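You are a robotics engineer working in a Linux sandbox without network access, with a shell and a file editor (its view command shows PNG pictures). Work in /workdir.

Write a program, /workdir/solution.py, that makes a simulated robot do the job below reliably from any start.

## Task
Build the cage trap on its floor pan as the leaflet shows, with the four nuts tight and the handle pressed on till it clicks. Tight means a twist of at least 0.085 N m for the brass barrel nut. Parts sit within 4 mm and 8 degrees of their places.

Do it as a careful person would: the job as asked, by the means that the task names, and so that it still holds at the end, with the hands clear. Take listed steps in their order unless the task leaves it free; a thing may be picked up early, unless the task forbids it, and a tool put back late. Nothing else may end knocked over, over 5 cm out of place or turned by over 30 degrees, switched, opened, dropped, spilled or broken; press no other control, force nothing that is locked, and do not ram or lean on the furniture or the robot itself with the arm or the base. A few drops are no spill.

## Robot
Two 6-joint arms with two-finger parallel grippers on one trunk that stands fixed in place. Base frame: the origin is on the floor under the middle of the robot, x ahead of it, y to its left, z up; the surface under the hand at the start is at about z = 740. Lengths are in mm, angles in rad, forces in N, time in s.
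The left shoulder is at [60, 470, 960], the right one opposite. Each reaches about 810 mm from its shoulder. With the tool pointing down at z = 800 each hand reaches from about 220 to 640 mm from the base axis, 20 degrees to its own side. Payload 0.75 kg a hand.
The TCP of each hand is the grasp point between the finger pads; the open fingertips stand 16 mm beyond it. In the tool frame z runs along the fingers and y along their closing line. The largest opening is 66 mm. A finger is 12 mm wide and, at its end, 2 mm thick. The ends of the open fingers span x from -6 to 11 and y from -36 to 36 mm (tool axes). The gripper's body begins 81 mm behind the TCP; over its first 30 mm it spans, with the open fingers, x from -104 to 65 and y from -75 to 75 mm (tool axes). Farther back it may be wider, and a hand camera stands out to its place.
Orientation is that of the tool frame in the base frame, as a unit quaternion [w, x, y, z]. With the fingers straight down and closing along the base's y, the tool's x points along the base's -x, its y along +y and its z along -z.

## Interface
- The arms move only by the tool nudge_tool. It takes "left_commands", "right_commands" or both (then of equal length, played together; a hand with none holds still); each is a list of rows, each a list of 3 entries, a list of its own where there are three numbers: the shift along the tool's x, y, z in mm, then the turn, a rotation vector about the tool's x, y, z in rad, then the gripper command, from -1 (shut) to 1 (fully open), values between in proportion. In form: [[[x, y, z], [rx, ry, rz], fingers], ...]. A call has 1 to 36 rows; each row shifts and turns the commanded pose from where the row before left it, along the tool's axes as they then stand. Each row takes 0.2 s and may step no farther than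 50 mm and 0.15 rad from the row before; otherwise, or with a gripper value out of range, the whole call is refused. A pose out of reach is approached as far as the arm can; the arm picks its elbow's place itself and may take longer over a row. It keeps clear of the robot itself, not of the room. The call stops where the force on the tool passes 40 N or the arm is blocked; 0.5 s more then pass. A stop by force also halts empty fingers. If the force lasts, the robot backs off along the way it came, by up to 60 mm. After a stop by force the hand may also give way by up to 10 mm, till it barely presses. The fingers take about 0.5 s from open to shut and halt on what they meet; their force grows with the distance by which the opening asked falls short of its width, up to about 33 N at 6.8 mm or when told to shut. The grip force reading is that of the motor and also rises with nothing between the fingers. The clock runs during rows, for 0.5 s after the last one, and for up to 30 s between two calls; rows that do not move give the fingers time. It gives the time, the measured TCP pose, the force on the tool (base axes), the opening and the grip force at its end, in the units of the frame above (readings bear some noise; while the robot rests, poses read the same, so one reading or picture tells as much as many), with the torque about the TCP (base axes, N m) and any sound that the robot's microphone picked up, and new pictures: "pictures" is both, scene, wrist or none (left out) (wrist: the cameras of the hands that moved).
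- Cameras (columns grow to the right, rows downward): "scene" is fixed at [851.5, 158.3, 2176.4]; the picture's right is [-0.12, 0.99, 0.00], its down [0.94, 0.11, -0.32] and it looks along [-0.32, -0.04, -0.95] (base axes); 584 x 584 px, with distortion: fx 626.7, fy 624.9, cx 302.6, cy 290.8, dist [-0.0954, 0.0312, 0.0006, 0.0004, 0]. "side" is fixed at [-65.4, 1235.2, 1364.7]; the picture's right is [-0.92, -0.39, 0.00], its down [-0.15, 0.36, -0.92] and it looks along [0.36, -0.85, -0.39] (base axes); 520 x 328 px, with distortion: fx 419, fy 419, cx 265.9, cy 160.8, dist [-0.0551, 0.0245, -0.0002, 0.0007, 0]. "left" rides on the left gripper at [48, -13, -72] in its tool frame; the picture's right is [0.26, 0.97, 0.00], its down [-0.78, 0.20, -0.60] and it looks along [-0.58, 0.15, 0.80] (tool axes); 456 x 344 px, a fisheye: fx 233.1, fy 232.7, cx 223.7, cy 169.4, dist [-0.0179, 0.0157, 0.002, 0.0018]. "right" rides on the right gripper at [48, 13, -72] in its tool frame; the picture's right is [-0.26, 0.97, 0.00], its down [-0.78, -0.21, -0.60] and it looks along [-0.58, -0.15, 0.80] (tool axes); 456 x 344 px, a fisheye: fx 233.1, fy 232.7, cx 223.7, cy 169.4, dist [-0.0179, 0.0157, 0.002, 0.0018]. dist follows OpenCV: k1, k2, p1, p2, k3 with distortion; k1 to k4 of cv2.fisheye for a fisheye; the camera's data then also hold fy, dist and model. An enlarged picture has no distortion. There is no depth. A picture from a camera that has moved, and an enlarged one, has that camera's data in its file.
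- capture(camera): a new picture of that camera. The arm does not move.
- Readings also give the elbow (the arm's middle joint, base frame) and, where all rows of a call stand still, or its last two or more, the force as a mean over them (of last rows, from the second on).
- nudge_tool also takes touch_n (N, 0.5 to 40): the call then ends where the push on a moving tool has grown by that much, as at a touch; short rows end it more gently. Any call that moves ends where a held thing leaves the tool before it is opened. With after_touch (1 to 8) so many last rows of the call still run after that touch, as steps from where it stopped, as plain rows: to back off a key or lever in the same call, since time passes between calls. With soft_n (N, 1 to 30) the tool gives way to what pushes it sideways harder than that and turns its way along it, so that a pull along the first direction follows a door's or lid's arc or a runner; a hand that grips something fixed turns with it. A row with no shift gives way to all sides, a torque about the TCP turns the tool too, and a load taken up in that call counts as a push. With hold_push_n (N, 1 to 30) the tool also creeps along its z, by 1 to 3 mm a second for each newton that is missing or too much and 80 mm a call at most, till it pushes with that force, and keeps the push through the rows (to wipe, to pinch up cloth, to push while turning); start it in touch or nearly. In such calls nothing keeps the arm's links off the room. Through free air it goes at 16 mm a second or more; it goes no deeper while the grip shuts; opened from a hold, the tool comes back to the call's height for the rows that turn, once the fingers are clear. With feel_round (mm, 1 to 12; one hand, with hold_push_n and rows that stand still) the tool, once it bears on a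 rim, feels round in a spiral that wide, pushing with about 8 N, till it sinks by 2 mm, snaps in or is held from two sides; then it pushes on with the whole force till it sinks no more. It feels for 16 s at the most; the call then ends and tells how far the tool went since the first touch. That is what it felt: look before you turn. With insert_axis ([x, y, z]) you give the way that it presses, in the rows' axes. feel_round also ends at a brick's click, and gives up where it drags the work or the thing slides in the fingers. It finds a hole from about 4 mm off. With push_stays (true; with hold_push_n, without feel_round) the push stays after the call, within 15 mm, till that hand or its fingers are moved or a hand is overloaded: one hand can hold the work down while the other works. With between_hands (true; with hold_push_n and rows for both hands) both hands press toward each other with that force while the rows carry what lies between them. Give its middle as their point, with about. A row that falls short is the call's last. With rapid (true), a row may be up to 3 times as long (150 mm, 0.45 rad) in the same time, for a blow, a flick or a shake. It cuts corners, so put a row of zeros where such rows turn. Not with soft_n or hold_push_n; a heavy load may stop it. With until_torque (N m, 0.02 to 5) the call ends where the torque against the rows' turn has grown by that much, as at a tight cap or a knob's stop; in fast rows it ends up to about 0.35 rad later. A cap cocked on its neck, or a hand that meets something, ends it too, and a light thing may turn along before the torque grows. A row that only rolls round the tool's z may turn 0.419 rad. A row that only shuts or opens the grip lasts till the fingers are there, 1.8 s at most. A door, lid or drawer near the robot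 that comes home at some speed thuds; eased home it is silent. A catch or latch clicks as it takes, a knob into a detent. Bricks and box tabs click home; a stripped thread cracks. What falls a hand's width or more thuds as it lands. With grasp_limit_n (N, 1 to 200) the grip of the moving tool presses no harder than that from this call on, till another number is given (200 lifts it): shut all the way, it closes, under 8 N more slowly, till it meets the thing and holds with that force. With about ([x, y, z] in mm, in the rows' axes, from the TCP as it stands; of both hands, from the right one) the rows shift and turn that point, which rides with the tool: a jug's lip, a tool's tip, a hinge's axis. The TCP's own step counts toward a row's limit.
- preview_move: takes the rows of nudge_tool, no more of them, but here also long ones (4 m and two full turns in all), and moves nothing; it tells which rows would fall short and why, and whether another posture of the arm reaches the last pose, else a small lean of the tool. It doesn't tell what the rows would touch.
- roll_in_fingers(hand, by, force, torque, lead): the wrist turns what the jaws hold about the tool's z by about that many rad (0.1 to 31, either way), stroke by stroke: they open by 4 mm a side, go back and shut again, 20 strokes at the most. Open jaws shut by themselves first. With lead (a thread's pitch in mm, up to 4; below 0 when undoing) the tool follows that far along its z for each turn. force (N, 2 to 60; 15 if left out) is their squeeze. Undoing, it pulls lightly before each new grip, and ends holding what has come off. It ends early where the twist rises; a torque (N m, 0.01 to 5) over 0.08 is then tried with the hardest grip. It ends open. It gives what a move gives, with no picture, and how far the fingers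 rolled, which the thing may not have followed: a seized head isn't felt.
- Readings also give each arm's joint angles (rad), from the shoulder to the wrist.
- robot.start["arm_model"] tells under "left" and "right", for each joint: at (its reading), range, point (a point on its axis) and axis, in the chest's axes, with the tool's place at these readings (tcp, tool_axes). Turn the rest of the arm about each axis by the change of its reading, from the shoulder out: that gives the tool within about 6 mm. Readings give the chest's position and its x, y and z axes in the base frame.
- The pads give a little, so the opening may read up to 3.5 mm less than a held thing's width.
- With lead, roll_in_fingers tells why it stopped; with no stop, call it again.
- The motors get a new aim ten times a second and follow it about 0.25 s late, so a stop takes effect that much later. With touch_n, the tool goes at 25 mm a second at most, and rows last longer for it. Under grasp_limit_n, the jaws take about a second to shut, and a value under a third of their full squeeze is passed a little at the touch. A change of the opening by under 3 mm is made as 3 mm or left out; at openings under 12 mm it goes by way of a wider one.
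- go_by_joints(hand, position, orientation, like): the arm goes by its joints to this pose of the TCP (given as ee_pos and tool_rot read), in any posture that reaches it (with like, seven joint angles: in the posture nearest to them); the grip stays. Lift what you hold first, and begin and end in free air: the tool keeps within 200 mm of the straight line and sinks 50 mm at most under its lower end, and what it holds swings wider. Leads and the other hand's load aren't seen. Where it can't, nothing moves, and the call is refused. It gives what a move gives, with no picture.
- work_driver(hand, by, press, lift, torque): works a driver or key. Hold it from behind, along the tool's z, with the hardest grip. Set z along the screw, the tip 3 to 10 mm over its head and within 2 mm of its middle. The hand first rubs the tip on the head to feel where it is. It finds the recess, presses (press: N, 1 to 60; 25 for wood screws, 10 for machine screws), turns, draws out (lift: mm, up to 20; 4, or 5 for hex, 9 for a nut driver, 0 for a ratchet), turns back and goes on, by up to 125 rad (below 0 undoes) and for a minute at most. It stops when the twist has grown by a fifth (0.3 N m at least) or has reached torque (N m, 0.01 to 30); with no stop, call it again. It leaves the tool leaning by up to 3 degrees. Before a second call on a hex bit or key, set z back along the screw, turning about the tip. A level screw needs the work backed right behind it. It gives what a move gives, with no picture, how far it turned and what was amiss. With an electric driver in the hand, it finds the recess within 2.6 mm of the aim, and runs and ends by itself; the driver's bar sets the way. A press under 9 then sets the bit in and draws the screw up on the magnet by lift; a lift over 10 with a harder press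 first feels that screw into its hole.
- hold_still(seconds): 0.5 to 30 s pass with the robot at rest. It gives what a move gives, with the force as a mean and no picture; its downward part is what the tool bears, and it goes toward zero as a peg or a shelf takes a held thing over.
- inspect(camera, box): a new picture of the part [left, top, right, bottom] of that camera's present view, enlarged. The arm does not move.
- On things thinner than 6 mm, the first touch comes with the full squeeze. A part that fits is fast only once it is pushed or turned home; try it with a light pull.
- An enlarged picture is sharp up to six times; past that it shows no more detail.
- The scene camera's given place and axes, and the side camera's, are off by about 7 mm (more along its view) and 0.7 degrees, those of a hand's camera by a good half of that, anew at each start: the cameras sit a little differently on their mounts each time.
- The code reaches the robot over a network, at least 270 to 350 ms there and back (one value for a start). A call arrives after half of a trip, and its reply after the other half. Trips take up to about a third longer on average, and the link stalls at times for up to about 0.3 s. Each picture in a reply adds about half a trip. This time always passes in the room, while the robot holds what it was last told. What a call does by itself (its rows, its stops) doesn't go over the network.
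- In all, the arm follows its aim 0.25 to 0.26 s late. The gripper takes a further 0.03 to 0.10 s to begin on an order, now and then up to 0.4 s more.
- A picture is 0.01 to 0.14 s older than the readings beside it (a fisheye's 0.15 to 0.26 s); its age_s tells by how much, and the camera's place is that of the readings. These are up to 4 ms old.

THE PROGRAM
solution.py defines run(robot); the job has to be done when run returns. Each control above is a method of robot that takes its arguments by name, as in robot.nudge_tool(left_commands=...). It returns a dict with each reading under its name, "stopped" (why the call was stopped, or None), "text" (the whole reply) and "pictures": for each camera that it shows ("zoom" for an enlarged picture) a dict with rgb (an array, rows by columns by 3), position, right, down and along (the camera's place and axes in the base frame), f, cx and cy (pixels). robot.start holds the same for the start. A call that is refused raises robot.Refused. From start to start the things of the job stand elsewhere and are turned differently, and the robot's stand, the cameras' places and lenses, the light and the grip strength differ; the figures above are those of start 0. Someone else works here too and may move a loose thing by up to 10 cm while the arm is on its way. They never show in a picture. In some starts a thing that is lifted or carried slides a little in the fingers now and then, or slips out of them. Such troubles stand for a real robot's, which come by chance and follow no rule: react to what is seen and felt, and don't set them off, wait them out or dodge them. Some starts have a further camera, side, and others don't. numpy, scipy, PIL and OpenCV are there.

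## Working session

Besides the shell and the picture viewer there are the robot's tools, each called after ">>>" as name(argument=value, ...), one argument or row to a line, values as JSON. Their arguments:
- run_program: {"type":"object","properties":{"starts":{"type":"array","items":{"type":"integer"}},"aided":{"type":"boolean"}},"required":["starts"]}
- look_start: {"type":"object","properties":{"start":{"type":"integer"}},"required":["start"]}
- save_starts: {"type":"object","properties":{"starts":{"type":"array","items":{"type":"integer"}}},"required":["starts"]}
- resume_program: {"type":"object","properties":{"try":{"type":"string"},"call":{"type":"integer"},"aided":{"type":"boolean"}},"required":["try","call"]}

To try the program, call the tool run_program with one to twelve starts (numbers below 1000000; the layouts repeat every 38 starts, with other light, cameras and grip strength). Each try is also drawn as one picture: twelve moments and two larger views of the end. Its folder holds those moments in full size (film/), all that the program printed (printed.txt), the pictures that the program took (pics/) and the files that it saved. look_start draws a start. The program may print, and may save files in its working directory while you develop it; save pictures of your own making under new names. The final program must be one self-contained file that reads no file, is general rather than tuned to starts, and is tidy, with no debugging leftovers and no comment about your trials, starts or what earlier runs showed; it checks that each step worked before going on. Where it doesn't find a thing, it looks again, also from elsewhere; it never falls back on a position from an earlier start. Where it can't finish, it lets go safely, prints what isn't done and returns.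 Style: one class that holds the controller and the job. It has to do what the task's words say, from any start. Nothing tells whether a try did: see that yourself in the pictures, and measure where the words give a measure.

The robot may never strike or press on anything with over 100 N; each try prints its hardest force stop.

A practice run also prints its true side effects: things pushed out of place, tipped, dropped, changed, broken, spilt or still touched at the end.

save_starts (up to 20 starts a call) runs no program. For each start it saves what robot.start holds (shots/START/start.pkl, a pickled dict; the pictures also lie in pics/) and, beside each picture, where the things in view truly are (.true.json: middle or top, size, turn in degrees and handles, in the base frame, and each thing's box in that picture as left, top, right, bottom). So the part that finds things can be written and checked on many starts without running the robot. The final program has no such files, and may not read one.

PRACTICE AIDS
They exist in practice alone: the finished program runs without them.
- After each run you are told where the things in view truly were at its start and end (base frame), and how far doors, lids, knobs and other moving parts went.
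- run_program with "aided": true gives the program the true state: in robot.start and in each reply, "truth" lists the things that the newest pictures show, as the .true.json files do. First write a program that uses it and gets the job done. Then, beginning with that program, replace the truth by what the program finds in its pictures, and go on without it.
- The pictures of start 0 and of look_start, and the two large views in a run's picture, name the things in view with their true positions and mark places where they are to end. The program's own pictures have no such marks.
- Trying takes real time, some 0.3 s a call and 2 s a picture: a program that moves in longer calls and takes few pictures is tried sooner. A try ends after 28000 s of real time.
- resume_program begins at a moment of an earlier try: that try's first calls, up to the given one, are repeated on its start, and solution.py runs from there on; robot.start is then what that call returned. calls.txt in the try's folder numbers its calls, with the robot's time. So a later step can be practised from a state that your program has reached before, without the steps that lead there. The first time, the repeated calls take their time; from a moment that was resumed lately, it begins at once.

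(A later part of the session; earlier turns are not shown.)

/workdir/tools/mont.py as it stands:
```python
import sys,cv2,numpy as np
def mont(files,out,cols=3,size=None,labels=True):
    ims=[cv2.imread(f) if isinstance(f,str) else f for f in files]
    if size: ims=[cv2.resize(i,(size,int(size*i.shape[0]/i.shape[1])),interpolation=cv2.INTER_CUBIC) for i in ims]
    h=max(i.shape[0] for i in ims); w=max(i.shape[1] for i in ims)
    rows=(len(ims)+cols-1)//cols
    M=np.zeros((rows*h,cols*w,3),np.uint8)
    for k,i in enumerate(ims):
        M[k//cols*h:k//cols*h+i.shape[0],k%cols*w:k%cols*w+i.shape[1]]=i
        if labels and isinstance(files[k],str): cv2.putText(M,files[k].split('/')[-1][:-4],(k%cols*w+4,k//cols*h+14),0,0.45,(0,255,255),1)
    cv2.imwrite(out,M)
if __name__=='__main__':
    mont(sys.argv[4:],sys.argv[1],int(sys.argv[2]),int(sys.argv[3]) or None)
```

View /workdir/v/a.png

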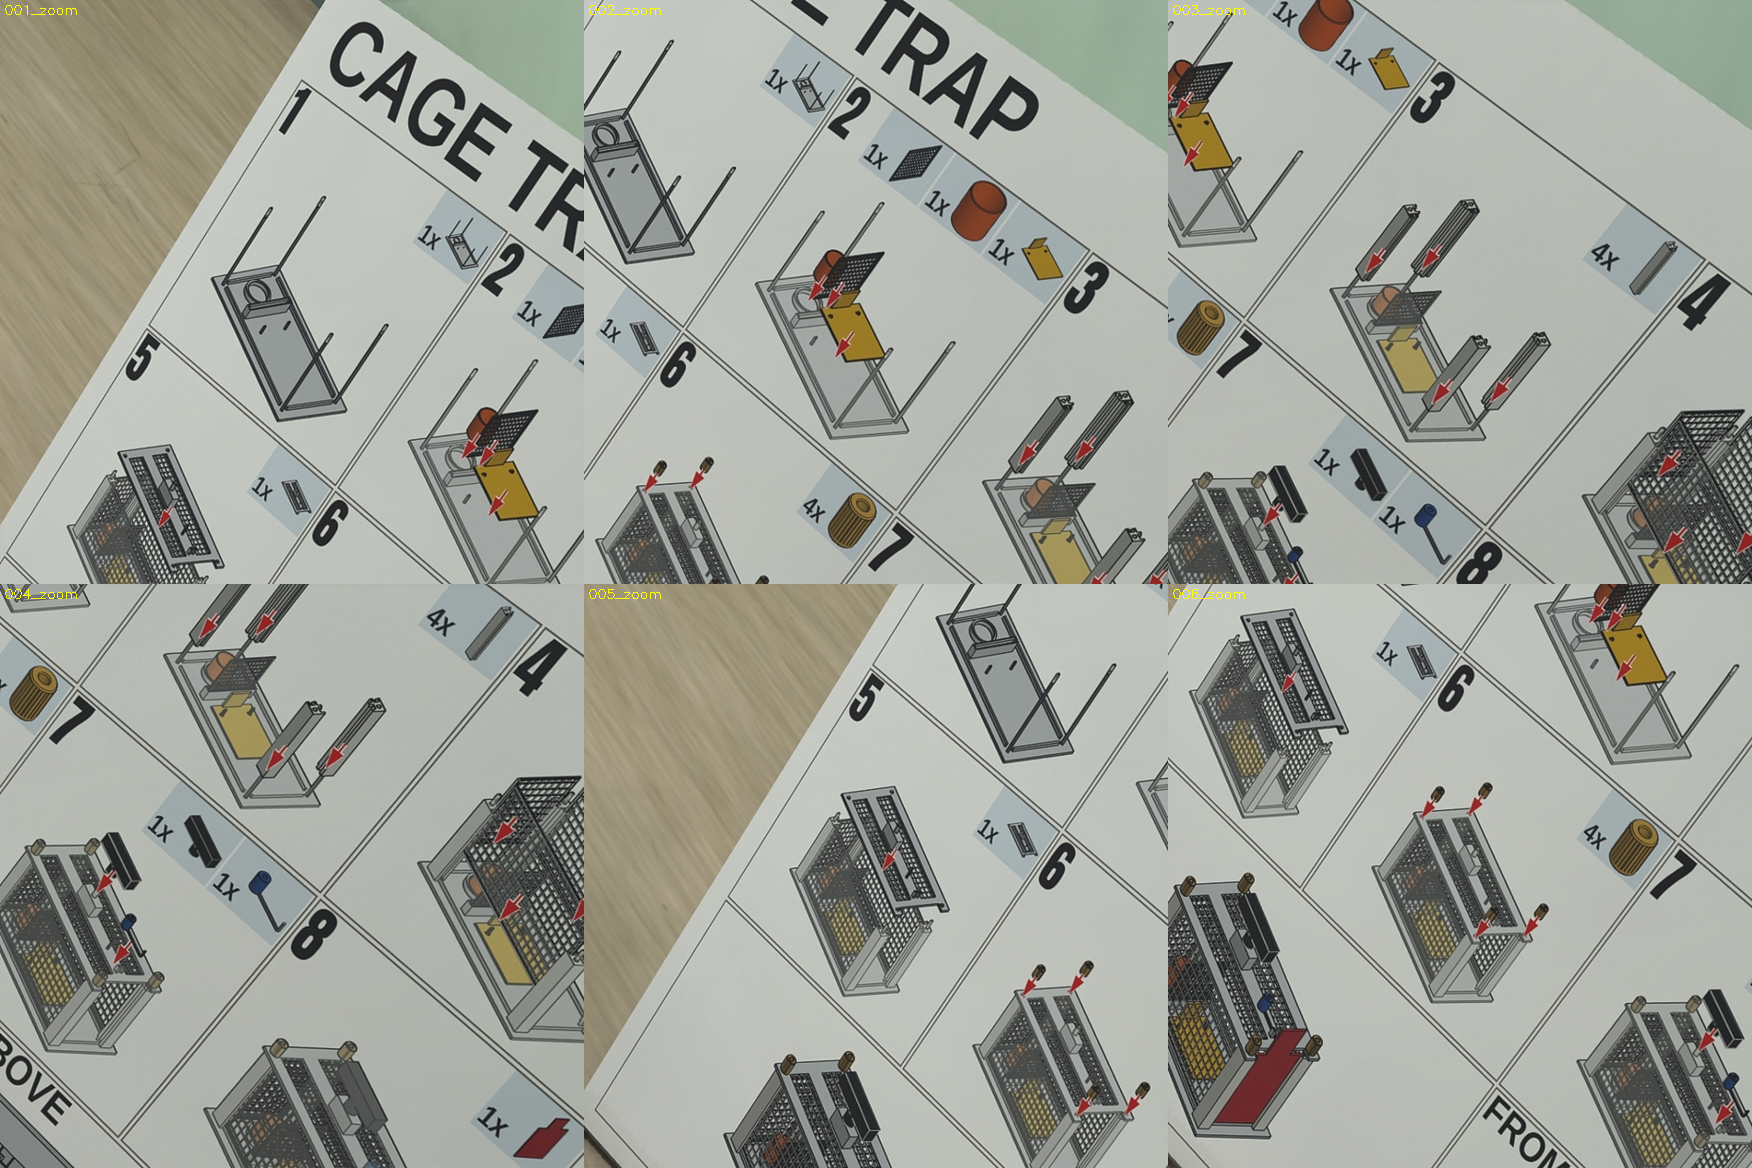

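View /workdir/v/b.png

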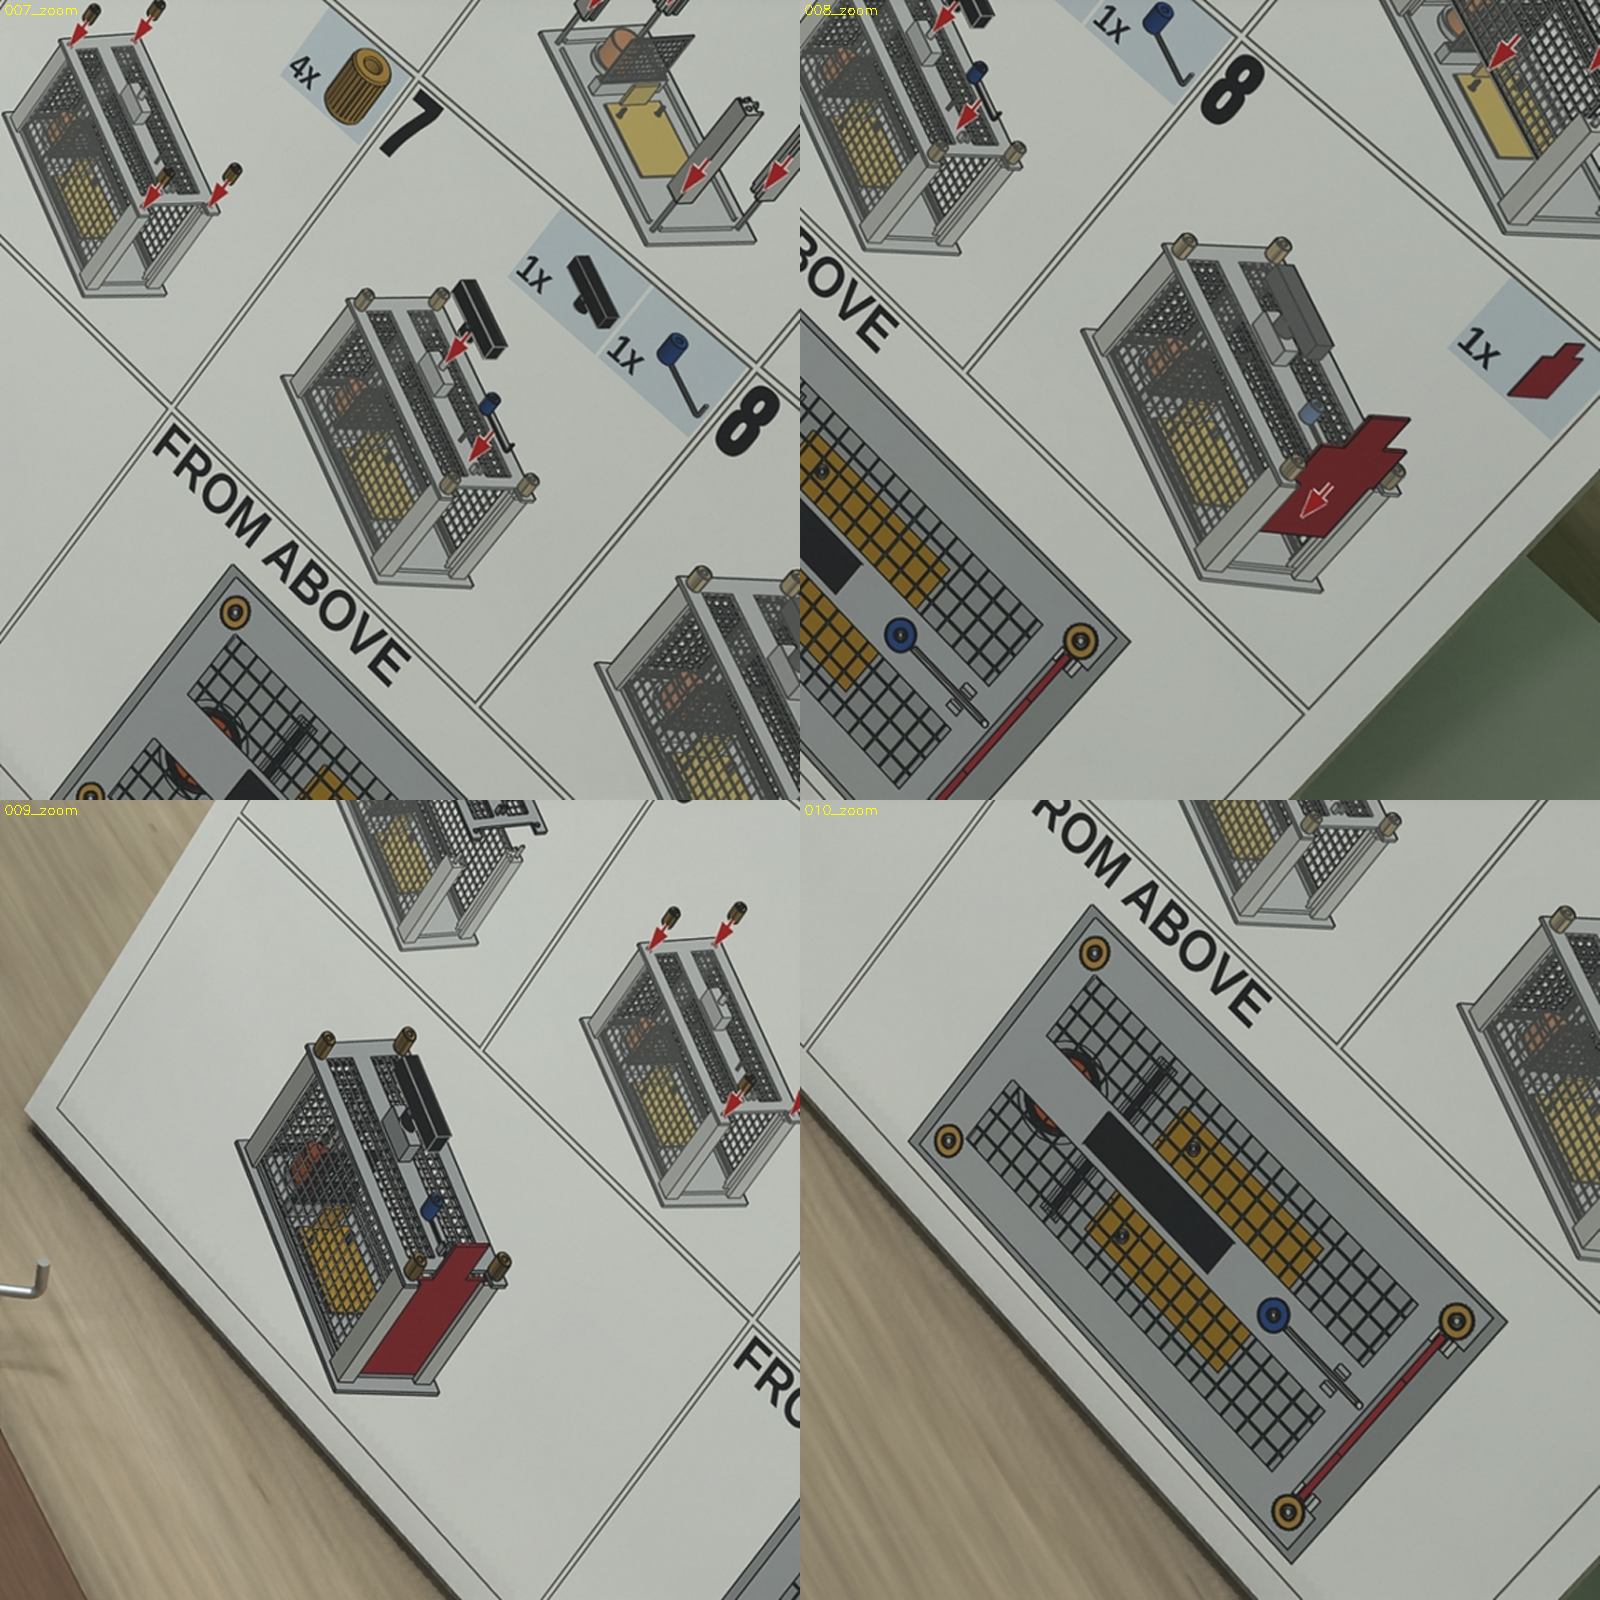

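View /workdir/v/c.png

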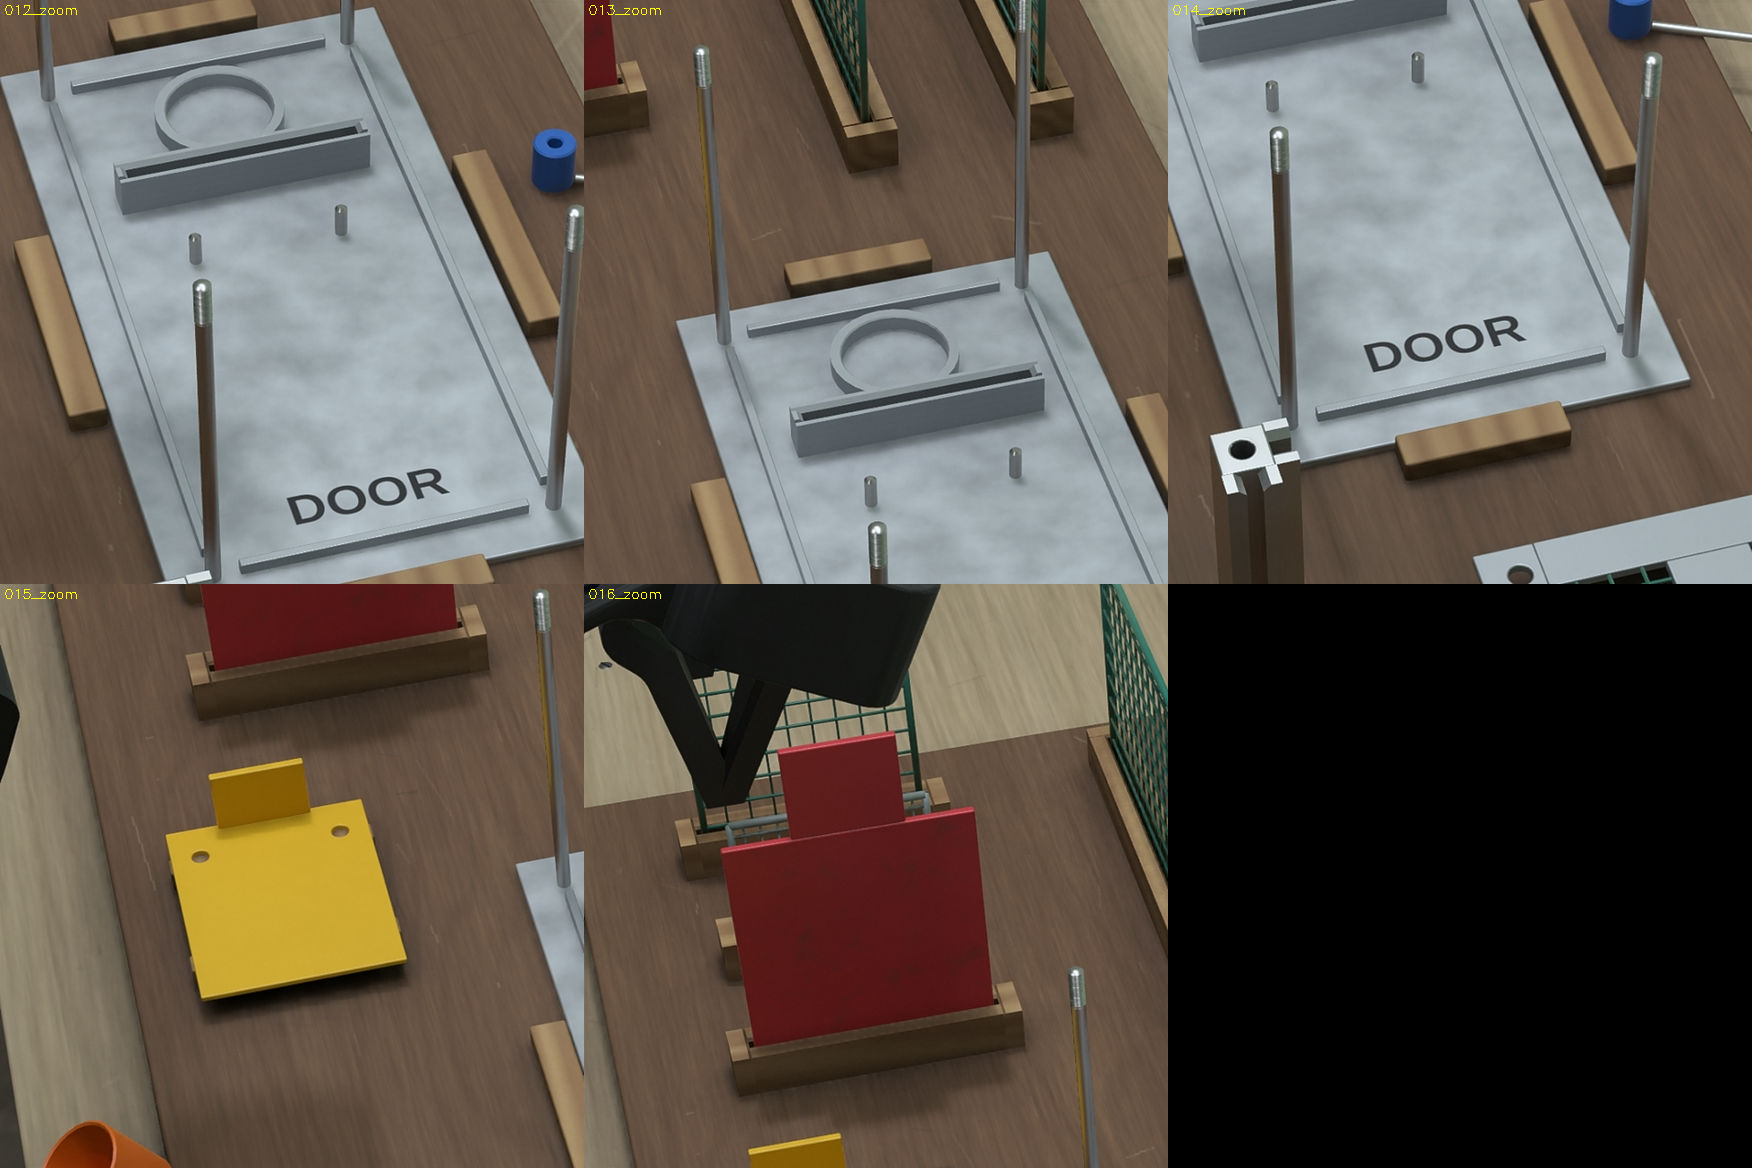

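View /workdir/v/d.png

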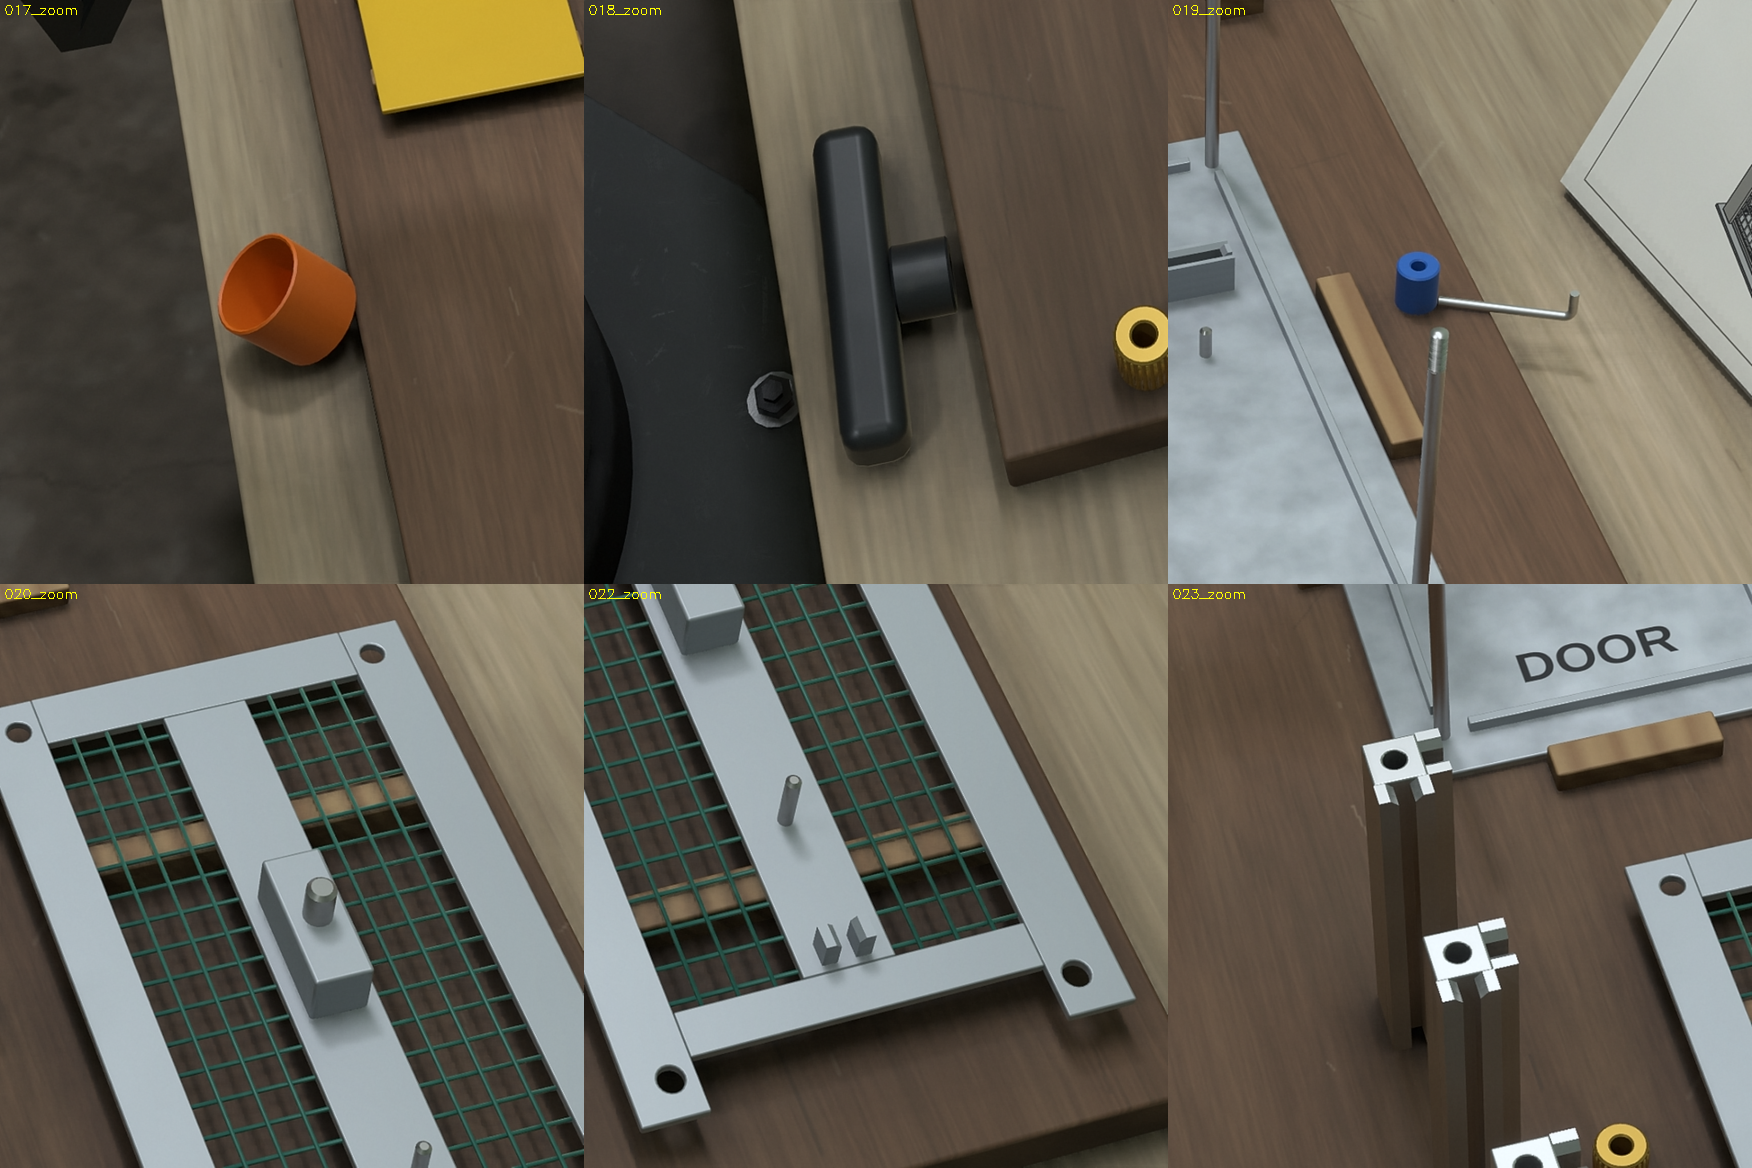

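```bash
cd /workdir; cat > solution.py <<'E'
import time, os, pickle, numpy as np
def run(robot):
    print(os.getcwd(), os.cpu_count(), time.time(), os.path.exists('/workdir/tools/mont.py'))
    print([m for m in dir(robot) if not m.startswith('_')])
    def show(tag,r,t0):
        print(tag,'wall %.2f'%(time.time()-t0),'t',r.get('t'),r.get('left_ee_pos'),r.get('left_tool_rot'),r.get('left_ft_force'),r.get('left_joint angles'),r.get('left_opening'),r['stopped'])
    def mv(tag,rows,**k):
        t0=time.time(); r=robot.nudge_tool(left_commands=rows,**k); show(tag,r,t0); return r
    Z=[[0,0,0],[0,0,0],1]
    r=mv('zero',[Z]); print(r['text'])
    mv('zero',[Z]);mv('zero',[Z]*5)
    mv('x+50',[[[-10,0,0],[0,0,0],1]]*5)
    mv('zero',[Z]);mv('zero',[Z]*5)
    for i in range(8): mv('x+1',[[[-1,0,0],[0,0,0],1]])
    for i in range(12): mv('x-1',[[[1,0,0],[0,0,0],1]])
    for i in range(10): mv('y+1',[[[0,1,0],[0,0,0],1]])
    for i in range(12): mv('y-1',[[[0,-1,0],[0,0,0],1]])
    for i in range(10): mv('z+1',[[[0,0,-1],[0,0,0],1]])
    for i in range(12): mv('z-1',[[[0,0,1],[0,0,0],1]])
    mv('long',[[[0,0,-1],[0,0,0],1]]*36)
    t0=time.time(); r=robot.hold_still(seconds=10); show('hold',r,t0)
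    t0=time.time(); r=robot.capture(camera='left'); print('cap',time.time()-t0,r['text'])
    t0=time.time(); r=robot.capture(camera='scene'); print('cap',time.time()-t0,r['text'])
    for box in ([0,0,456,344],[100,50,356,294],[200,140,260,200],[0,100,150,250]):
        t0=time.time(); r=robot.inspect(camera='left',box=box); print('insp',time.time()-t0,r['text'],{k:(v if k!='rgb' else v.shape) for k,v in r['pictures']['zoom'].items()})
    t0=time.time(); r=robot.preview_move(left_commands=[[[-100,0,0],[0,0,0],1]]*4); print('prev',time.time()-t0,r)
    mv('shut',[[[0,0,0],[0,0,0],-1]],pictures='wrist')
    mv('half',[[[0,0,0],[0,0,0],0]],pictures='wrist')
    mv('q',[[[0,0,0],[0,0,0],-0.5]],pictures='wrist')
    t0=time.time(); r=robot.go_by_joints(hand='left',position=[400,250,1000],orientation=[0,0,1,0]); show('gbj',r,t0)
    mv('zero',[Z]);mv('zero',[Z]*5)
    print(time.time())
E
```

```text
(no output)
```

>>> run_program(
  starts=[0,1,2,3],
)

```text
start 0: the program ran to its end; ended at 103 s after 85 calls; force stops 0; side effects: none; picture: runs/004_start0/film.png
truly, at the start (base frame, mm): yellow treadle middle [325.0, 182.0, 778.0], turned -90.0 degrees; orange bait cup middle [330.0, 31.0, 771.0], turned 30.0 degrees; grooved corner post middle [388.0, -143.0, 810.0], turned -90.0 degrees; grooved corner post middle [388.0, -205.0, 810.0], turned -90.0 degrees; grooved corner post middle [388.0, -267.0, 810.0], turned -90.0 degrees; grooved corner post middle [388.0, -329.0, 810.0], turned -90.0 degrees; long green side panel middle [555.0, 360.0, 808.0], turned -90.0 degrees; long green side panel middle [490.0, 360.0, 808.0], turned -90.0 degrees; green end panel middle [365.0, 445.0, 808.0], turned 0.0 degrees; low grey bait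 guard middle [365.0, 375.0, 789.0], turned 0.0 degrees; red drop shutter middle [365.0, 302.0, 825.0], turned 0.0 degrees; trap roof middle [515.0, -240.0, 786.0], turned -90.0 degrees; blue trigger lever middle [599.0, 102.0, 748.0], turned -88.0 degrees; brass barrel nut middle [273.0, -188.0, 766.0], turned 21.0 degrees; brass barrel nut middle [330.0, -280.0, 766.0], turned 32.0 degrees; brass barrel nut middle [424.0, -306.0, 766.0], turned -177.0 degrees
truly, at the end (base frame, mm): yellow treadle middle [325.0, 182.0, 778.0], turned -90.0 degrees; orange bait cup middle [330.0, 31.0, 771.0], turned 30.0 degrees; grooved corner post middle [388.0, -143.0, 810.0], turned -90.0 degrees; grooved corner post middle [388.0, -205.0, 810.0], turned -90.0 degrees; grooved corner post middle [388.0, -267.0, 810.0], turned -90.0 degrees; grooved corner post middle [388.0, -329.0, 810.0], turned -90.0 degrees; long green side panel middle [555.0, 360.0, 808.0], turned -90.0 degrees; long green side panel middle [490.0, 360.0, 808.0], turned -90.0 degrees; green end panel middle [365.0, 445.0, 808.0], turned 0.0 degrees; low grey bait guard middle [365.0, 375.0, 789.0], turned 0.0 degrees; red drop shutter middle [365.0, 302.0, 825.0], turned 0.0 degrees; trap roof middle [515.0, -240.0, 786.0], turned -90.0 degrees; blue trigger lever middle [599.0, 102.0, 748.0], turned -88.0 degrees; brass barrel nut middle [273.0, -188.0, 766.0], turned 21.0 degrees; brass barrel nut middle [330.0, -280.0, 766.0], turned 32.0 degrees; brass barrel nut middle [424.0, -306.0, 766.0], turned -177.0 degrees
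 {'position': array([ 354.1,  203.9, 1125.9]), 'right': array([-0.2547,  0.967 ,  0.0131]), 'down': array([0.7817, 0.1979, 0.5914]), 'along': array([ 0.5693,  0.1609, -0.8062]), 'f': 106.3, 'cx': 227.8, 'cy': 227.8, 'age_s': 0.202, 'rgb': (456, 456, 3)}
insp 1.7058806419372559 1.41 times; it has an f, cx and cy of its own {'position': array([ 354.1,  203.9, 1125.9]), 'right': array([-0.2547,  0.967 ,  0.0131]), 'down': array([0.7817, 0.1979, 0.5914]), 'along': array([ 0.5693,  0.1609, -0.8062]), 'f': 327.9, 'cx': 218.1, 'cy': 221.9, 'age_s': 0.209, 'rgb': (456, 456, 3)}
insp 1.4122929573059082 7.30 times; it has an f, cx and cy of its own {'position': array([ 354.1,  203.9, 1126. ]), 'right': array([-0.2547,  0.967 ,  0.0131]), 'down': array([0.7817, 0.1979, 0.5914]), 'along': array([ 0.5693,  0.1609, -0.8062]), 'f': 1701.1, 'cx': 180.8, 'cy': 223.5, 'age_s': 0.182, 'rgb': (456, 456, 3)}
insp 1.5967729091644287 1.64 times; it has an f, cx and cy of its own {'position': array([ 354.1,  203.9, 1126. ]), 'right': array([-0.2547,  0.967 ,  0.0131]), 'down': array([0.7817, 0.1979, 0.5914]), 'along': array([ 0.5693,  0.1609, -0.8062]), 'f': 381.4, 'cx': 580.8, 'cy': 211.7, 'age_s': 0.189, 'rgb': (456, 456, 3)}
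prev 0.6142399311065674 {'stopped': None, 'text': 'left hand would fall short: row 2, 3, 4 (row 2: the arm is stretched; short by 79.0 mm and 0.0 rad; no clear posture reaches the last pose from here)', 'left hand would fall short': 'row 2, 3, 4 (row 2: the arm is stretched; short by 79.0 mm and 0.0 rad; no clear posture reaches the last pose from here)', 'pictures': {}}
shut wall 2.51 t 95.2 [401.3, 217.7, 1053.6] [-0.005, 0.002, 1.0, 0.005] [-2.1, 1.1, -2.0] [0.637, 0.236, 0.0, 1.283, -0.002, 1.637, 0.634] 0.0 None
half wall 2.61 t 96.6 [401.0, 216.8, 1053.9] [-0.006, 0.002, 1.0, 0.003] [-1.6, 1.9, -0.5] [0.637, 0.236, 0.0, 1.283, 0.003, 1.637, 0.632] 33.0 None
q wall 2.58 t 97.9 [401.4, 217.2, 1053.9] [-0.005, 0.002, 1.0, 0.004] [-0.3, -0.4, -0.1] [0.637, 0.236, 0.0, 1.283, 0.0, 1.637, 0.632] 16.0 None
gbj wall 1.98 t 99.4 [399.9, 249.7, 988.5] [-0.015, 0.001, 1.0, 0.01] [2.8, -2.6, -0.2] [0.574, 0.197, 0.0, 1.555, 0.0, 1.426, 0.572] 16.0 None
zero wall 1.23 t 100.8 [399.8, 249.7, 988.4] [-0.014, 0.001, 1.0, 0.009] [2.2, -2.0, -0.2] [0.574, 0.195, 0.0, 1.559, 0.002, 1.421, 0.571] 66.0 None
zero wall 1.61 t 102.6 [399.7, 249.7, 988.6] [-0.013, 0.001, 1.0, 0.008] [1.8, -2.1, -0.6] [0.574, 0.194, 0.0, 1.56, 0.002, 1.421, 0.571] 66.0 None
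1798070648.053135

start 1: the program ran to its end; ended at 112 s after 85 calls; force stops 0; side effects: none; picture: runs/004_start1/film.png
truly, at the start (base frame, mm): yellow treadle middle [375.0, 232.0, 778.0], turned -90.0 degrees; orange bait cup middle [300.0, 121.0, 760.0], turned -56.0 degrees; grooved corner post middle [438.0, -93.0, 810.0], turned -90.0 degrees; grooved corner post middle [438.0, -155.0, 810.0], turned -90.0 degrees; grooved corner post middle [438.0, -217.0, 810.0], turned -90.0 degrees; grooved corner post middle [438.0, -279.0, 810.0], turned -90.0 degrees; long green side panel middle [605.0, 410.0, 808.0], turned -90.0 degrees; long green side panel middle [540.0, 410.0, 808.0], turned -90.0 degrees; green end panel middle [415.0, 495.0, 808.0], turned 0.0 degrees; low grey bait guard middle [415.0, 425.0, 789.0], turned 0.0 degrees; red drop shutter middle [415.0, 352.0, 825.0], turned 0.0 degrees; trap roof middle [565.0, -190.0, 786.0], turned -90.0 degrees; blue trigger lever middle [638.0, 128.0, 766.0], turned -26.0 degrees; brass barrel nut middle [313.0, -39.0, 748.0], turned 142.0 degrees; brass barrel nut middle [371.0, -194.0, 766.0], turned 165.0 degrees; brass barrel nut middle [475.0, -158.0, 766.0], turned 40.0 degrees
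truly, at the end (base frame, mm): yellow treadle middle [375.0, 232.0, 778.0], turned -90.0 degrees; orange bait cup middle [300.0, 121.0, 760.0], turned -56.0 degrees; grooved corner post middle [438.0, -93.0, 810.0], turned -90.0 degrees; grooved corner post middle [438.0, -155.0, 810.0], turned -90.0 degrees; grooved corner post middle [438.0, -217.0, 810.0], turned -90.0 degrees; grooved corner post middle [438.0, -279.0, 810.0], turned -90.0 degrees; long green side panel middle [605.0, 410.0, 808.0], turned -90.0 degrees; long green side panel middle [540.0, 410.0, 808.0], turned -90.0 degrees; green end panel middle [415.0, 495.0, 808.0], turned 0.0 degrees; low grey bait guard middle [415.0, 425.0, 789.0], turned 0.0 degrees; red drop shutter middle [415.0, 352.0, 825.0], turned 0.0 degrees; trap roof middle [565.0, -190.0, 786.0], turned -90.0 degrees; blue trigger lever middle [638.0, 128.0, 766.0], turned -26.0 degrees; brass barrel nut middle [313.0, -39.0, 748.0], turned 142.0 degrees; brass barrel nut middle [371.0, -194.0, 766.0], turned 165.0 degrees; brass barrel nut middle [475.0, -158.0, 766.0], turned 40.0 degrees
position': array([ 370.2,  173.5, 1125.7]), 'right': array([-0.2508,  0.968 ,  0.0091]), 'down': array([0.783 , 0.1974, 0.5899]), 'along': array([ 0.5692,  0.1551, -0.8074]), 'f': 106.3, 'cx': 227.8, 'cy': 227.8, 'age_s': 0.187, 'rgb': (456, 456, 3)}
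insp 2.136490821838379 1.41 times; it has an f, cx and cy of its own {'position': array([ 370.2,  173.5, 1125.7]), 'right': array([-0.2508,  0.968 ,  0.0091]), 'down': array([0.783 , 0.1974, 0.5899]), 'along': array([ 0.5692,  0.1551, -0.8074]), 'f': 327.9, 'cx': 218.1, 'cy': 221.9, 'age_s': 0.183, 'rgb': (456, 456, 3)}
insp 2.0202059745788574 7.30 times; it has an f, cx and cy of its own {'position': array([ 370.2,  173.5, 1125.7]), 'right': array([-0.2508,  0.968 ,  0.0091]), 'down': array([0.783 , 0.1974, 0.5899]), 'along': array([ 0.5692,  0.1551, -0.8074]), 'f': 1701.1, 'cx': 180.8, 'cy': 223.5, 'age_s': 0.198, 'rgb': (456, 456, 3)}
insp 1.9347081184387207 1.64 times; it has an f, cx and cy of its own {'position': array([ 370.2,  173.5, 1125.7]), 'right': array([-0.2508,  0.968 ,  0.0091]), 'down': array([0.7831, 0.1973, 0.5899]), 'along': array([ 0.5692,  0.1551, -0.8074]), 'f': 381.4, 'cx': 580.8, 'cy': 211.7, 'age_s': 0.207, 'rgb': (456, 456, 3)}
prev 0.6899871826171875 {'stopped': None, 'text': 'left hand would fall short: row 1, 2, 3, 4 (row 1: the arm is stretched; short by 14.0 mm and 0.0 rad; no clear posture reaches the last pose from here)', 'left hand would fall short': 'row 1, 2, 3, 4 (row 1: the arm is stretched; short by 14.0 mm and 0.0 rad; no clear posture reaches the last pose from here)', 'pictures': {}}
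shut wall 3.19 t 103.5 [417.8, 186.7, 1052.8] [-0.005, 0.002, 1.0, 0.005] [-1.8, 1.4, -1.6] [0.67, 0.358, 0.0, 1.105, 0.0, 1.693, 0.665] 0.0 None
half wall 3.21 t 105.0 [417.9, 186.6, 1052.8] [-0.005, 0.002, 1.0, 0.004] [-0.8, 1.7, -0.2] [0.67, 0.358, 0.0, 1.105, 0.0, 1.693, 0.665] 33.0 None
q wall 4.10 t 106.4 [417.9, 186.5, 1052.9] [-0.005, 0.002, 1.0, 0.004] [-1.2, 2.4, -0.6] [0.67, 0.358, 0.0, 1.105, 0.002, 1.693, 0.665] 15.8 None
gbj wall 1.84 t 108.3 [399.8, 248.7, 989.5] [-0.013, -0.001, 1.0, 0.009] [2.8, -1.9, 1.5] [0.578, 0.195, 0.0, 1.555, 0.0, 1.424, 0.578] 15.8 None
zero wall 2.04 t 110.3 [399.6, 248.7, 989.4] [-0.013, 0.0, 1.0, 0.008] [-0.4, -0.1, -0.1] [0.578, 0.195, 0.0, 1.557, 0.002, 1.422, 0.578] 66.0 None
zero wall 1.74 t 112.2 [399.6, 248.7, 989.5] [-0.013, -0.001, 1.0, 0.008] [0.4, -0.3, -1.1] [0.578, 0.195, 0.0, 1.557, 0.002, 1.422, 0.578] 66.0 None
1798070668.51095

start 2: the program ran to its end; ended at 111 s after 85 calls; force stops 0; side effects: none; picture: runs/004_start2/film.png
truly, at the start (base frame, mm): yellow treadle middle [425.0, 32.0, 778.0], turned -90.0 degrees; orange bait cup middle [444.0, -166.0, 771.0], turned 119.0 degrees; grooved corner post middle [488.0, -293.0, 810.0], turned -90.0 degrees; grooved corner post middle [488.0, -355.0, 810.0], turned -90.0 degrees; grooved corner post middle [488.0, -417.0, 810.0], turned -90.0 degrees; grooved corner post middle [488.0, -479.0, 810.0], turned -90.0 degrees; long green side panel middle [655.0, 210.0, 808.0], turned -90.0 degrees; long green side panel middle [590.0, 210.0, 808.0], turned -90.0 degrees; green end panel middle [465.0, 295.0, 808.0], turned 0.0 degrees; low grey bait guard middle [465.0, 225.0, 789.0], turned 0.0 degrees; red drop shutter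 middle [465.0, 152.0, 825.0], turned 0.0 degrees; trap roof middle [615.0, -390.0, 786.0], turned -90.0 degrees; blue trigger lever middle [387.0, -305.0, 766.0], turned -157.0 degrees; brass barrel nut middle [377.0, -216.0, 766.0], turned -17.0 degrees; brass barrel nut middle [444.0, -396.0, 766.0], turned 103.0 degrees; brass barrel nut middle [408.0, -501.0, 766.0], turned 108.0 degrees
truly, at the end (base frame, mm): yellow treadle middle [425.0, 32.0, 778.0], turned -90.0 degrees; orange bait cup middle [444.0, -166.0, 771.0], turned 119.0 degrees; grooved corner post middle [488.0, -293.0, 810.0], turned -90.0 degrees; grooved corner post middle [488.0, -355.0, 810.0], turned -90.0 degrees; grooved corner post middle [488.0, -417.0, 810.0], turned -90.0 degrees; grooved corner post middle [488.0, -479.0, 810.0], turned -90.0 degrees; long green side panel middle [655.0, 210.0, 808.0], turned -90.0 degrees; long green side panel middle [590.0, 210.0, 808.0], turned -90.0 degrees; green end panel middle [465.0, 295.0, 808.0], turned 0.0 degrees; low grey bait guard middle [465.0, 225.0, 789.0], turned 0.0 degrees; red drop shutter middle [465.0, 152.0, 825.0], turned 0.0 degrees; trap roof middle [615.0, -390.0, 786.0], turned -90.0 degrees; blue trigger lever middle [387.0, -305.0, 766.0], turned -157.0 degrees; brass barrel nut middle [377.0, -216.0, 766.0], turned -17.0 degrees; brass barrel nut middle [444.0, -396.0, 766.0], turned 103.0 degrees; brass barrel nut middle [408.0, -501.0, 766.0], turned 108.0 degrees
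 its own {'position': array([ 347.2,   34.7, 1075. ]), 'right': array([-0.2511,  0.9679,  0.01  ]), 'down': array([0.78  , 0.1963, 0.5941]), 'along': array([ 0.573 ,  0.157 , -0.8043]), 'f': 106.3, 'cx': 227.8, 'cy': 227.8, 'age_s': 0.155, 'rgb': (456, 456, 3)}
insp 1.7351818084716797 1.41 times; it has an f, cx and cy of its own {'position': array([ 347.2,   34.7, 1075. ]), 'right': array([-0.2511,  0.9679,  0.01  ]), 'down': array([0.7801, 0.1963, 0.594 ]), 'along': array([ 0.573 ,  0.157 , -0.8044]), 'f': 327.9, 'cx': 218.1, 'cy': 221.9, 'age_s': 0.181, 'rgb': (456, 456, 3)}
insp 1.568796157836914 7.30 times; it has an f, cx and cy of its own {'position': array([ 347.2,   34.7, 1075. ]), 'right': array([-0.2511,  0.9678,  0.01  ]), 'down': array([0.7801, 0.1963, 0.594 ]), 'along': array([ 0.573 ,  0.157 , -0.8044]), 'f': 1701.1, 'cx': 180.8, 'cy': 223.5, 'age_s': 0.167, 'rgb': (456, 456, 3)}
insp 1.698120355606079 1.64 times; it has an f, cx and cy of its own {'position': array([ 347.2,   34.7, 1075. ]), 'right': array([-0.2511,  0.9678,  0.0101]), 'down': array([0.7801, 0.1962, 0.594 ]), 'along': array([ 0.573 ,  0.157 , -0.8044]), 'f': 381.4, 'cx': 580.8, 'cy': 211.7, 'age_s': 0.169, 'rgb': (456, 456, 3)}
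prev 0.7268681526184082 {'stopped': None, 'text': 'left hand would fall short: row 1, 2, 3, 4 (row 1: the arm is stretched; short by 80.0 mm and 0.0 rad; no clear posture reaches the last pose from here)', 'left hand would fall short': 'row 1, 2, 3, 4 (row 1: the arm is stretched; short by 80.0 mm and 0.0 rad; no clear posture reaches the last pose from here)', 'pictures': {}}
shut wall 2.70 t 102.5 [394.4, 48.1, 1003.7] [-0.004, 0.003, 1.0, 0.006] [-4.8, 4.2, -2.5] [0.901, 0.752, 0.0, 0.6, 0.0, 1.805, 0.895] 0.0 None
half wall 2.59 t 104.0 [394.7, 47.6, 1003.5] [-0.005, 0.003, 1.0, 0.007] [-4.5, 5.5, -2.7] [0.901, 0.759, 0.0, 0.588, 0.0, 1.812, 0.895] 32.9 None
q wall 3.01 t 105.4 [394.7, 47.7, 1003.6] [-0.005, 0.003, 1.0, 0.007] [-3.7, 4.4, -2.0] [0.901, 0.759, 0.0, 0.586, 0.0, 1.813, 0.895] 15.9 None
gbj wall 2.51 t 107.7 [399.6, 249.3, 988.9] [-0.012, 0.0, 1.0, 0.008] [3.7, -2.0, 0.9] [0.576, 0.194, 0.0, 1.56, 0.0, 1.419, 0.574] 15.9 None
zero wall 1.58 t 109.1 [399.4, 249.6, 988.6] [-0.013, 0.001, 1.0, 0.008] [1.3, -2.0, -0.2] [0.576, 0.192, 0.0, 1.562, 0.0, 1.417, 0.574] 65.9 None
zero wall 1.64 t 111.0 [399.3, 249.8, 988.9] [-0.013, 0.001, 1.0, 0.008] [0.8, -1.0, -0.1] [0.576, 0.192, 0.0, 1.562, 0.0, 1.419, 0.574] 65.9 None
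1798070659.5732071

start 3: the program ran to its end; ended at 110 s after 85 calls; force stops 0; side effects: none; picture: runs/004_start3/film.png
truly, at the start (base frame, mm): yellow treadle middle [375.0, 32.0, 778.0], turned -90.0 degrees; orange bait cup middle [330.0, -216.0, 771.0], turned -39.0 degrees; grooved corner post middle [438.0, -293.0, 810.0], turned -90.0 degrees; grooved corner post middle [438.0, -355.0, 810.0], turned -90.0 degrees; grooved corner post middle [438.0, -417.0, 810.0], turned -90.0 degrees; grooved corner post middle [438.0, -479.0, 810.0], turned -90.0 degrees; long green side panel middle [605.0, 210.0, 808.0], turned -90.0 degrees; long green side panel middle [540.0, 210.0, 808.0], turned -90.0 degrees; green end panel middle [415.0, 295.0, 808.0], turned 0.0 degrees; low grey bait guard middle [415.0, 225.0, 789.0], turned 0.0 degrees; red drop shutter middle [415.0, 152.0, 825.0], turned 0.0 degrees; trap roof middle [565.0, -390.0, 786.0], turned -90.0 degrees; blue trigger lever middle [311.0, -379.0, 766.0], turned -142.0 degrees; brass barrel nut middle [330.0, -96.0, 766.0], turned -117.0 degrees; brass barrel nut middle [475.0, -474.0, 766.0], turned -176.0 degrees; brass barrel nut middle [369.0, -398.0, 766.0], turned 134.0 degrees
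truly, at the end (base frame, mm): yellow treadle middle [375.0, 32.0, 778.0], turned -90.0 degrees; orange bait cup middle [330.0, -216.0, 771.0], turned -39.0 degrees; grooved corner post middle [438.0, -293.0, 810.0], turned -90.0 degrees; grooved corner post middle [438.0, -355.0, 810.0], turned -90.0 degrees; grooved corner post middle [438.0, -417.0, 810.0], turned -90.0 degrees; grooved corner post middle [438.0, -479.0, 810.0], turned -90.0 degrees; long green side panel middle [605.0, 210.0, 808.0], turned -90.0 degrees; long green side panel middle [540.0, 210.0, 808.0], turned -90.0 degrees; green end panel middle [415.0, 295.0, 808.0], turned 0.0 degrees; low grey bait guard middle [415.0, 225.0, 789.0], turned 0.0 degrees; red drop shutter middle [415.0, 152.0, 825.0], turned 0.0 degrees; trap roof middle [565.0, -390.0, 786.0], turned -90.0 degrees; blue trigger lever middle [311.0, -379.0, 766.0], turned -142.0 degrees; brass barrel nut middle [330.0, -96.0, 766.0], turned -117.0 degrees; brass barrel nut middle [475.0, -474.0, 766.0], turned -176.0 degrees; brass barrel nut middle [369.0, -398.0, 766.0], turned 134.0 degrees
n {'position': array([ 318.2,  -12.8, 1055.7]), 'right': array([-0.2483,  0.9686,  0.0107]), 'down': array([0.7811, 0.1937, 0.5936]), 'along': array([ 0.5728,  0.1558, -0.8047]), 'f': 106.3, 'cx': 227.8, 'cy': 227.8, 'age_s': 0.166, 'rgb': (456, 456, 3)}
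insp 1.7062091827392578 1.41 times; it has an f, cx and cy of its own {'position': array([ 318.2,  -12.8, 1055.6]), 'right': array([-0.2483,  0.9686,  0.0107]), 'down': array([0.7811, 0.1936, 0.5936]), 'along': array([ 0.5728,  0.1558, -0.8047]), 'f': 327.9, 'cx': 218.1, 'cy': 221.9, 'age_s': 0.178, 'rgb': (456, 456, 3)}
insp 1.770230770111084 7.30 times; it has an f, cx and cy of its own {'position': array([ 318.2,  -12.8, 1055.6]), 'right': array([-0.2483,  0.9686,  0.0108]), 'down': array([0.7812, 0.1936, 0.5936]), 'along': array([ 0.5728,  0.1559, -0.8047]), 'f': 1701.1, 'cx': 180.8, 'cy': 223.5, 'age_s': 0.174, 'rgb': (456, 456, 3)}
insp 1.5904438495635986 1.64 times; it has an f, cx and cy of its own {'position': array([ 318.2,  -12.8, 1055.6]), 'right': array([-0.2483,  0.9686,  0.0108]), 'down': array([0.7812, 0.1936, 0.5935]), 'along': array([ 0.5728,  0.1559, -0.8048]), 'f': 381.4, 'cx': 580.8, 'cy': 211.7, 'age_s': 0.177, 'rgb': (456, 456, 3)}
prev 0.647693395614624 {'stopped': None, 'text': 'left hand would fall short: row 1, 2, 3, 4 (row 1: the arm is stretched; short by 98.0 mm and 0.0 rad; no clear posture reaches the last pose from here)', 'left hand would fall short': 'row 1, 2, 3, 4 (row 1: the arm is stretched; short by 98.0 mm and 0.0 rad; no clear posture reaches the last pose from here)', 'pictures': {}}
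shut wall 2.75 t 100.3 [366.3, 0.0, 982.7] [-0.004, 0.004, 1.0, 0.005] [0.0, 1.2, 1.3] [0.993, 0.986, 0.0, 0.223, 0.002, 1.944, 0.983] 0.0 None
half wall 2.59 t 101.8 [366.3, -0.1, 982.6] [-0.004, 0.004, 1.0, 0.005] [0.4, -0.4, 0.9] [0.993, 0.986, 0.0, 0.223, 0.002, 1.944, 0.983] 32.9 None
q wall 3.15 t 103.2 [366.3, -0.1, 982.5] [-0.004, 0.004, 1.0, 0.005] [-0.2, 0.2, 1.0] [0.993, 0.986, 0.0, 0.223, 0.002, 1.946, 0.983] 16.1 None
gbj wall 2.77 t 106.0 [399.1, 248.8, 988.8] [-0.012, 0.002, 1.0, 0.008] [3.0, -2.7, 0.5] [0.578, 0.192, 0.0, 1.562, 0.0, 1.417, 0.574] 16.1 None
zero wall 1.70 t 107.9 [399.1, 249.3, 988.6] [-0.011, 0.002, 1.0, 0.009] [-0.5, 1.3, -0.6] [0.578, 0.192, 0.0, 1.564, -0.002, 1.415, 0.574] 66.0 None
zero wall 2.53 t 109.8 [399.1, 249.2, 988.7] [-0.011, 0.002, 1.0, 0.009] [-0.6, 0.3, -0.4] [0.578, 0.192, 0.0, 1.564, -0.002, 1.415, 0.574] 66.0 None
1798070648.03755
```

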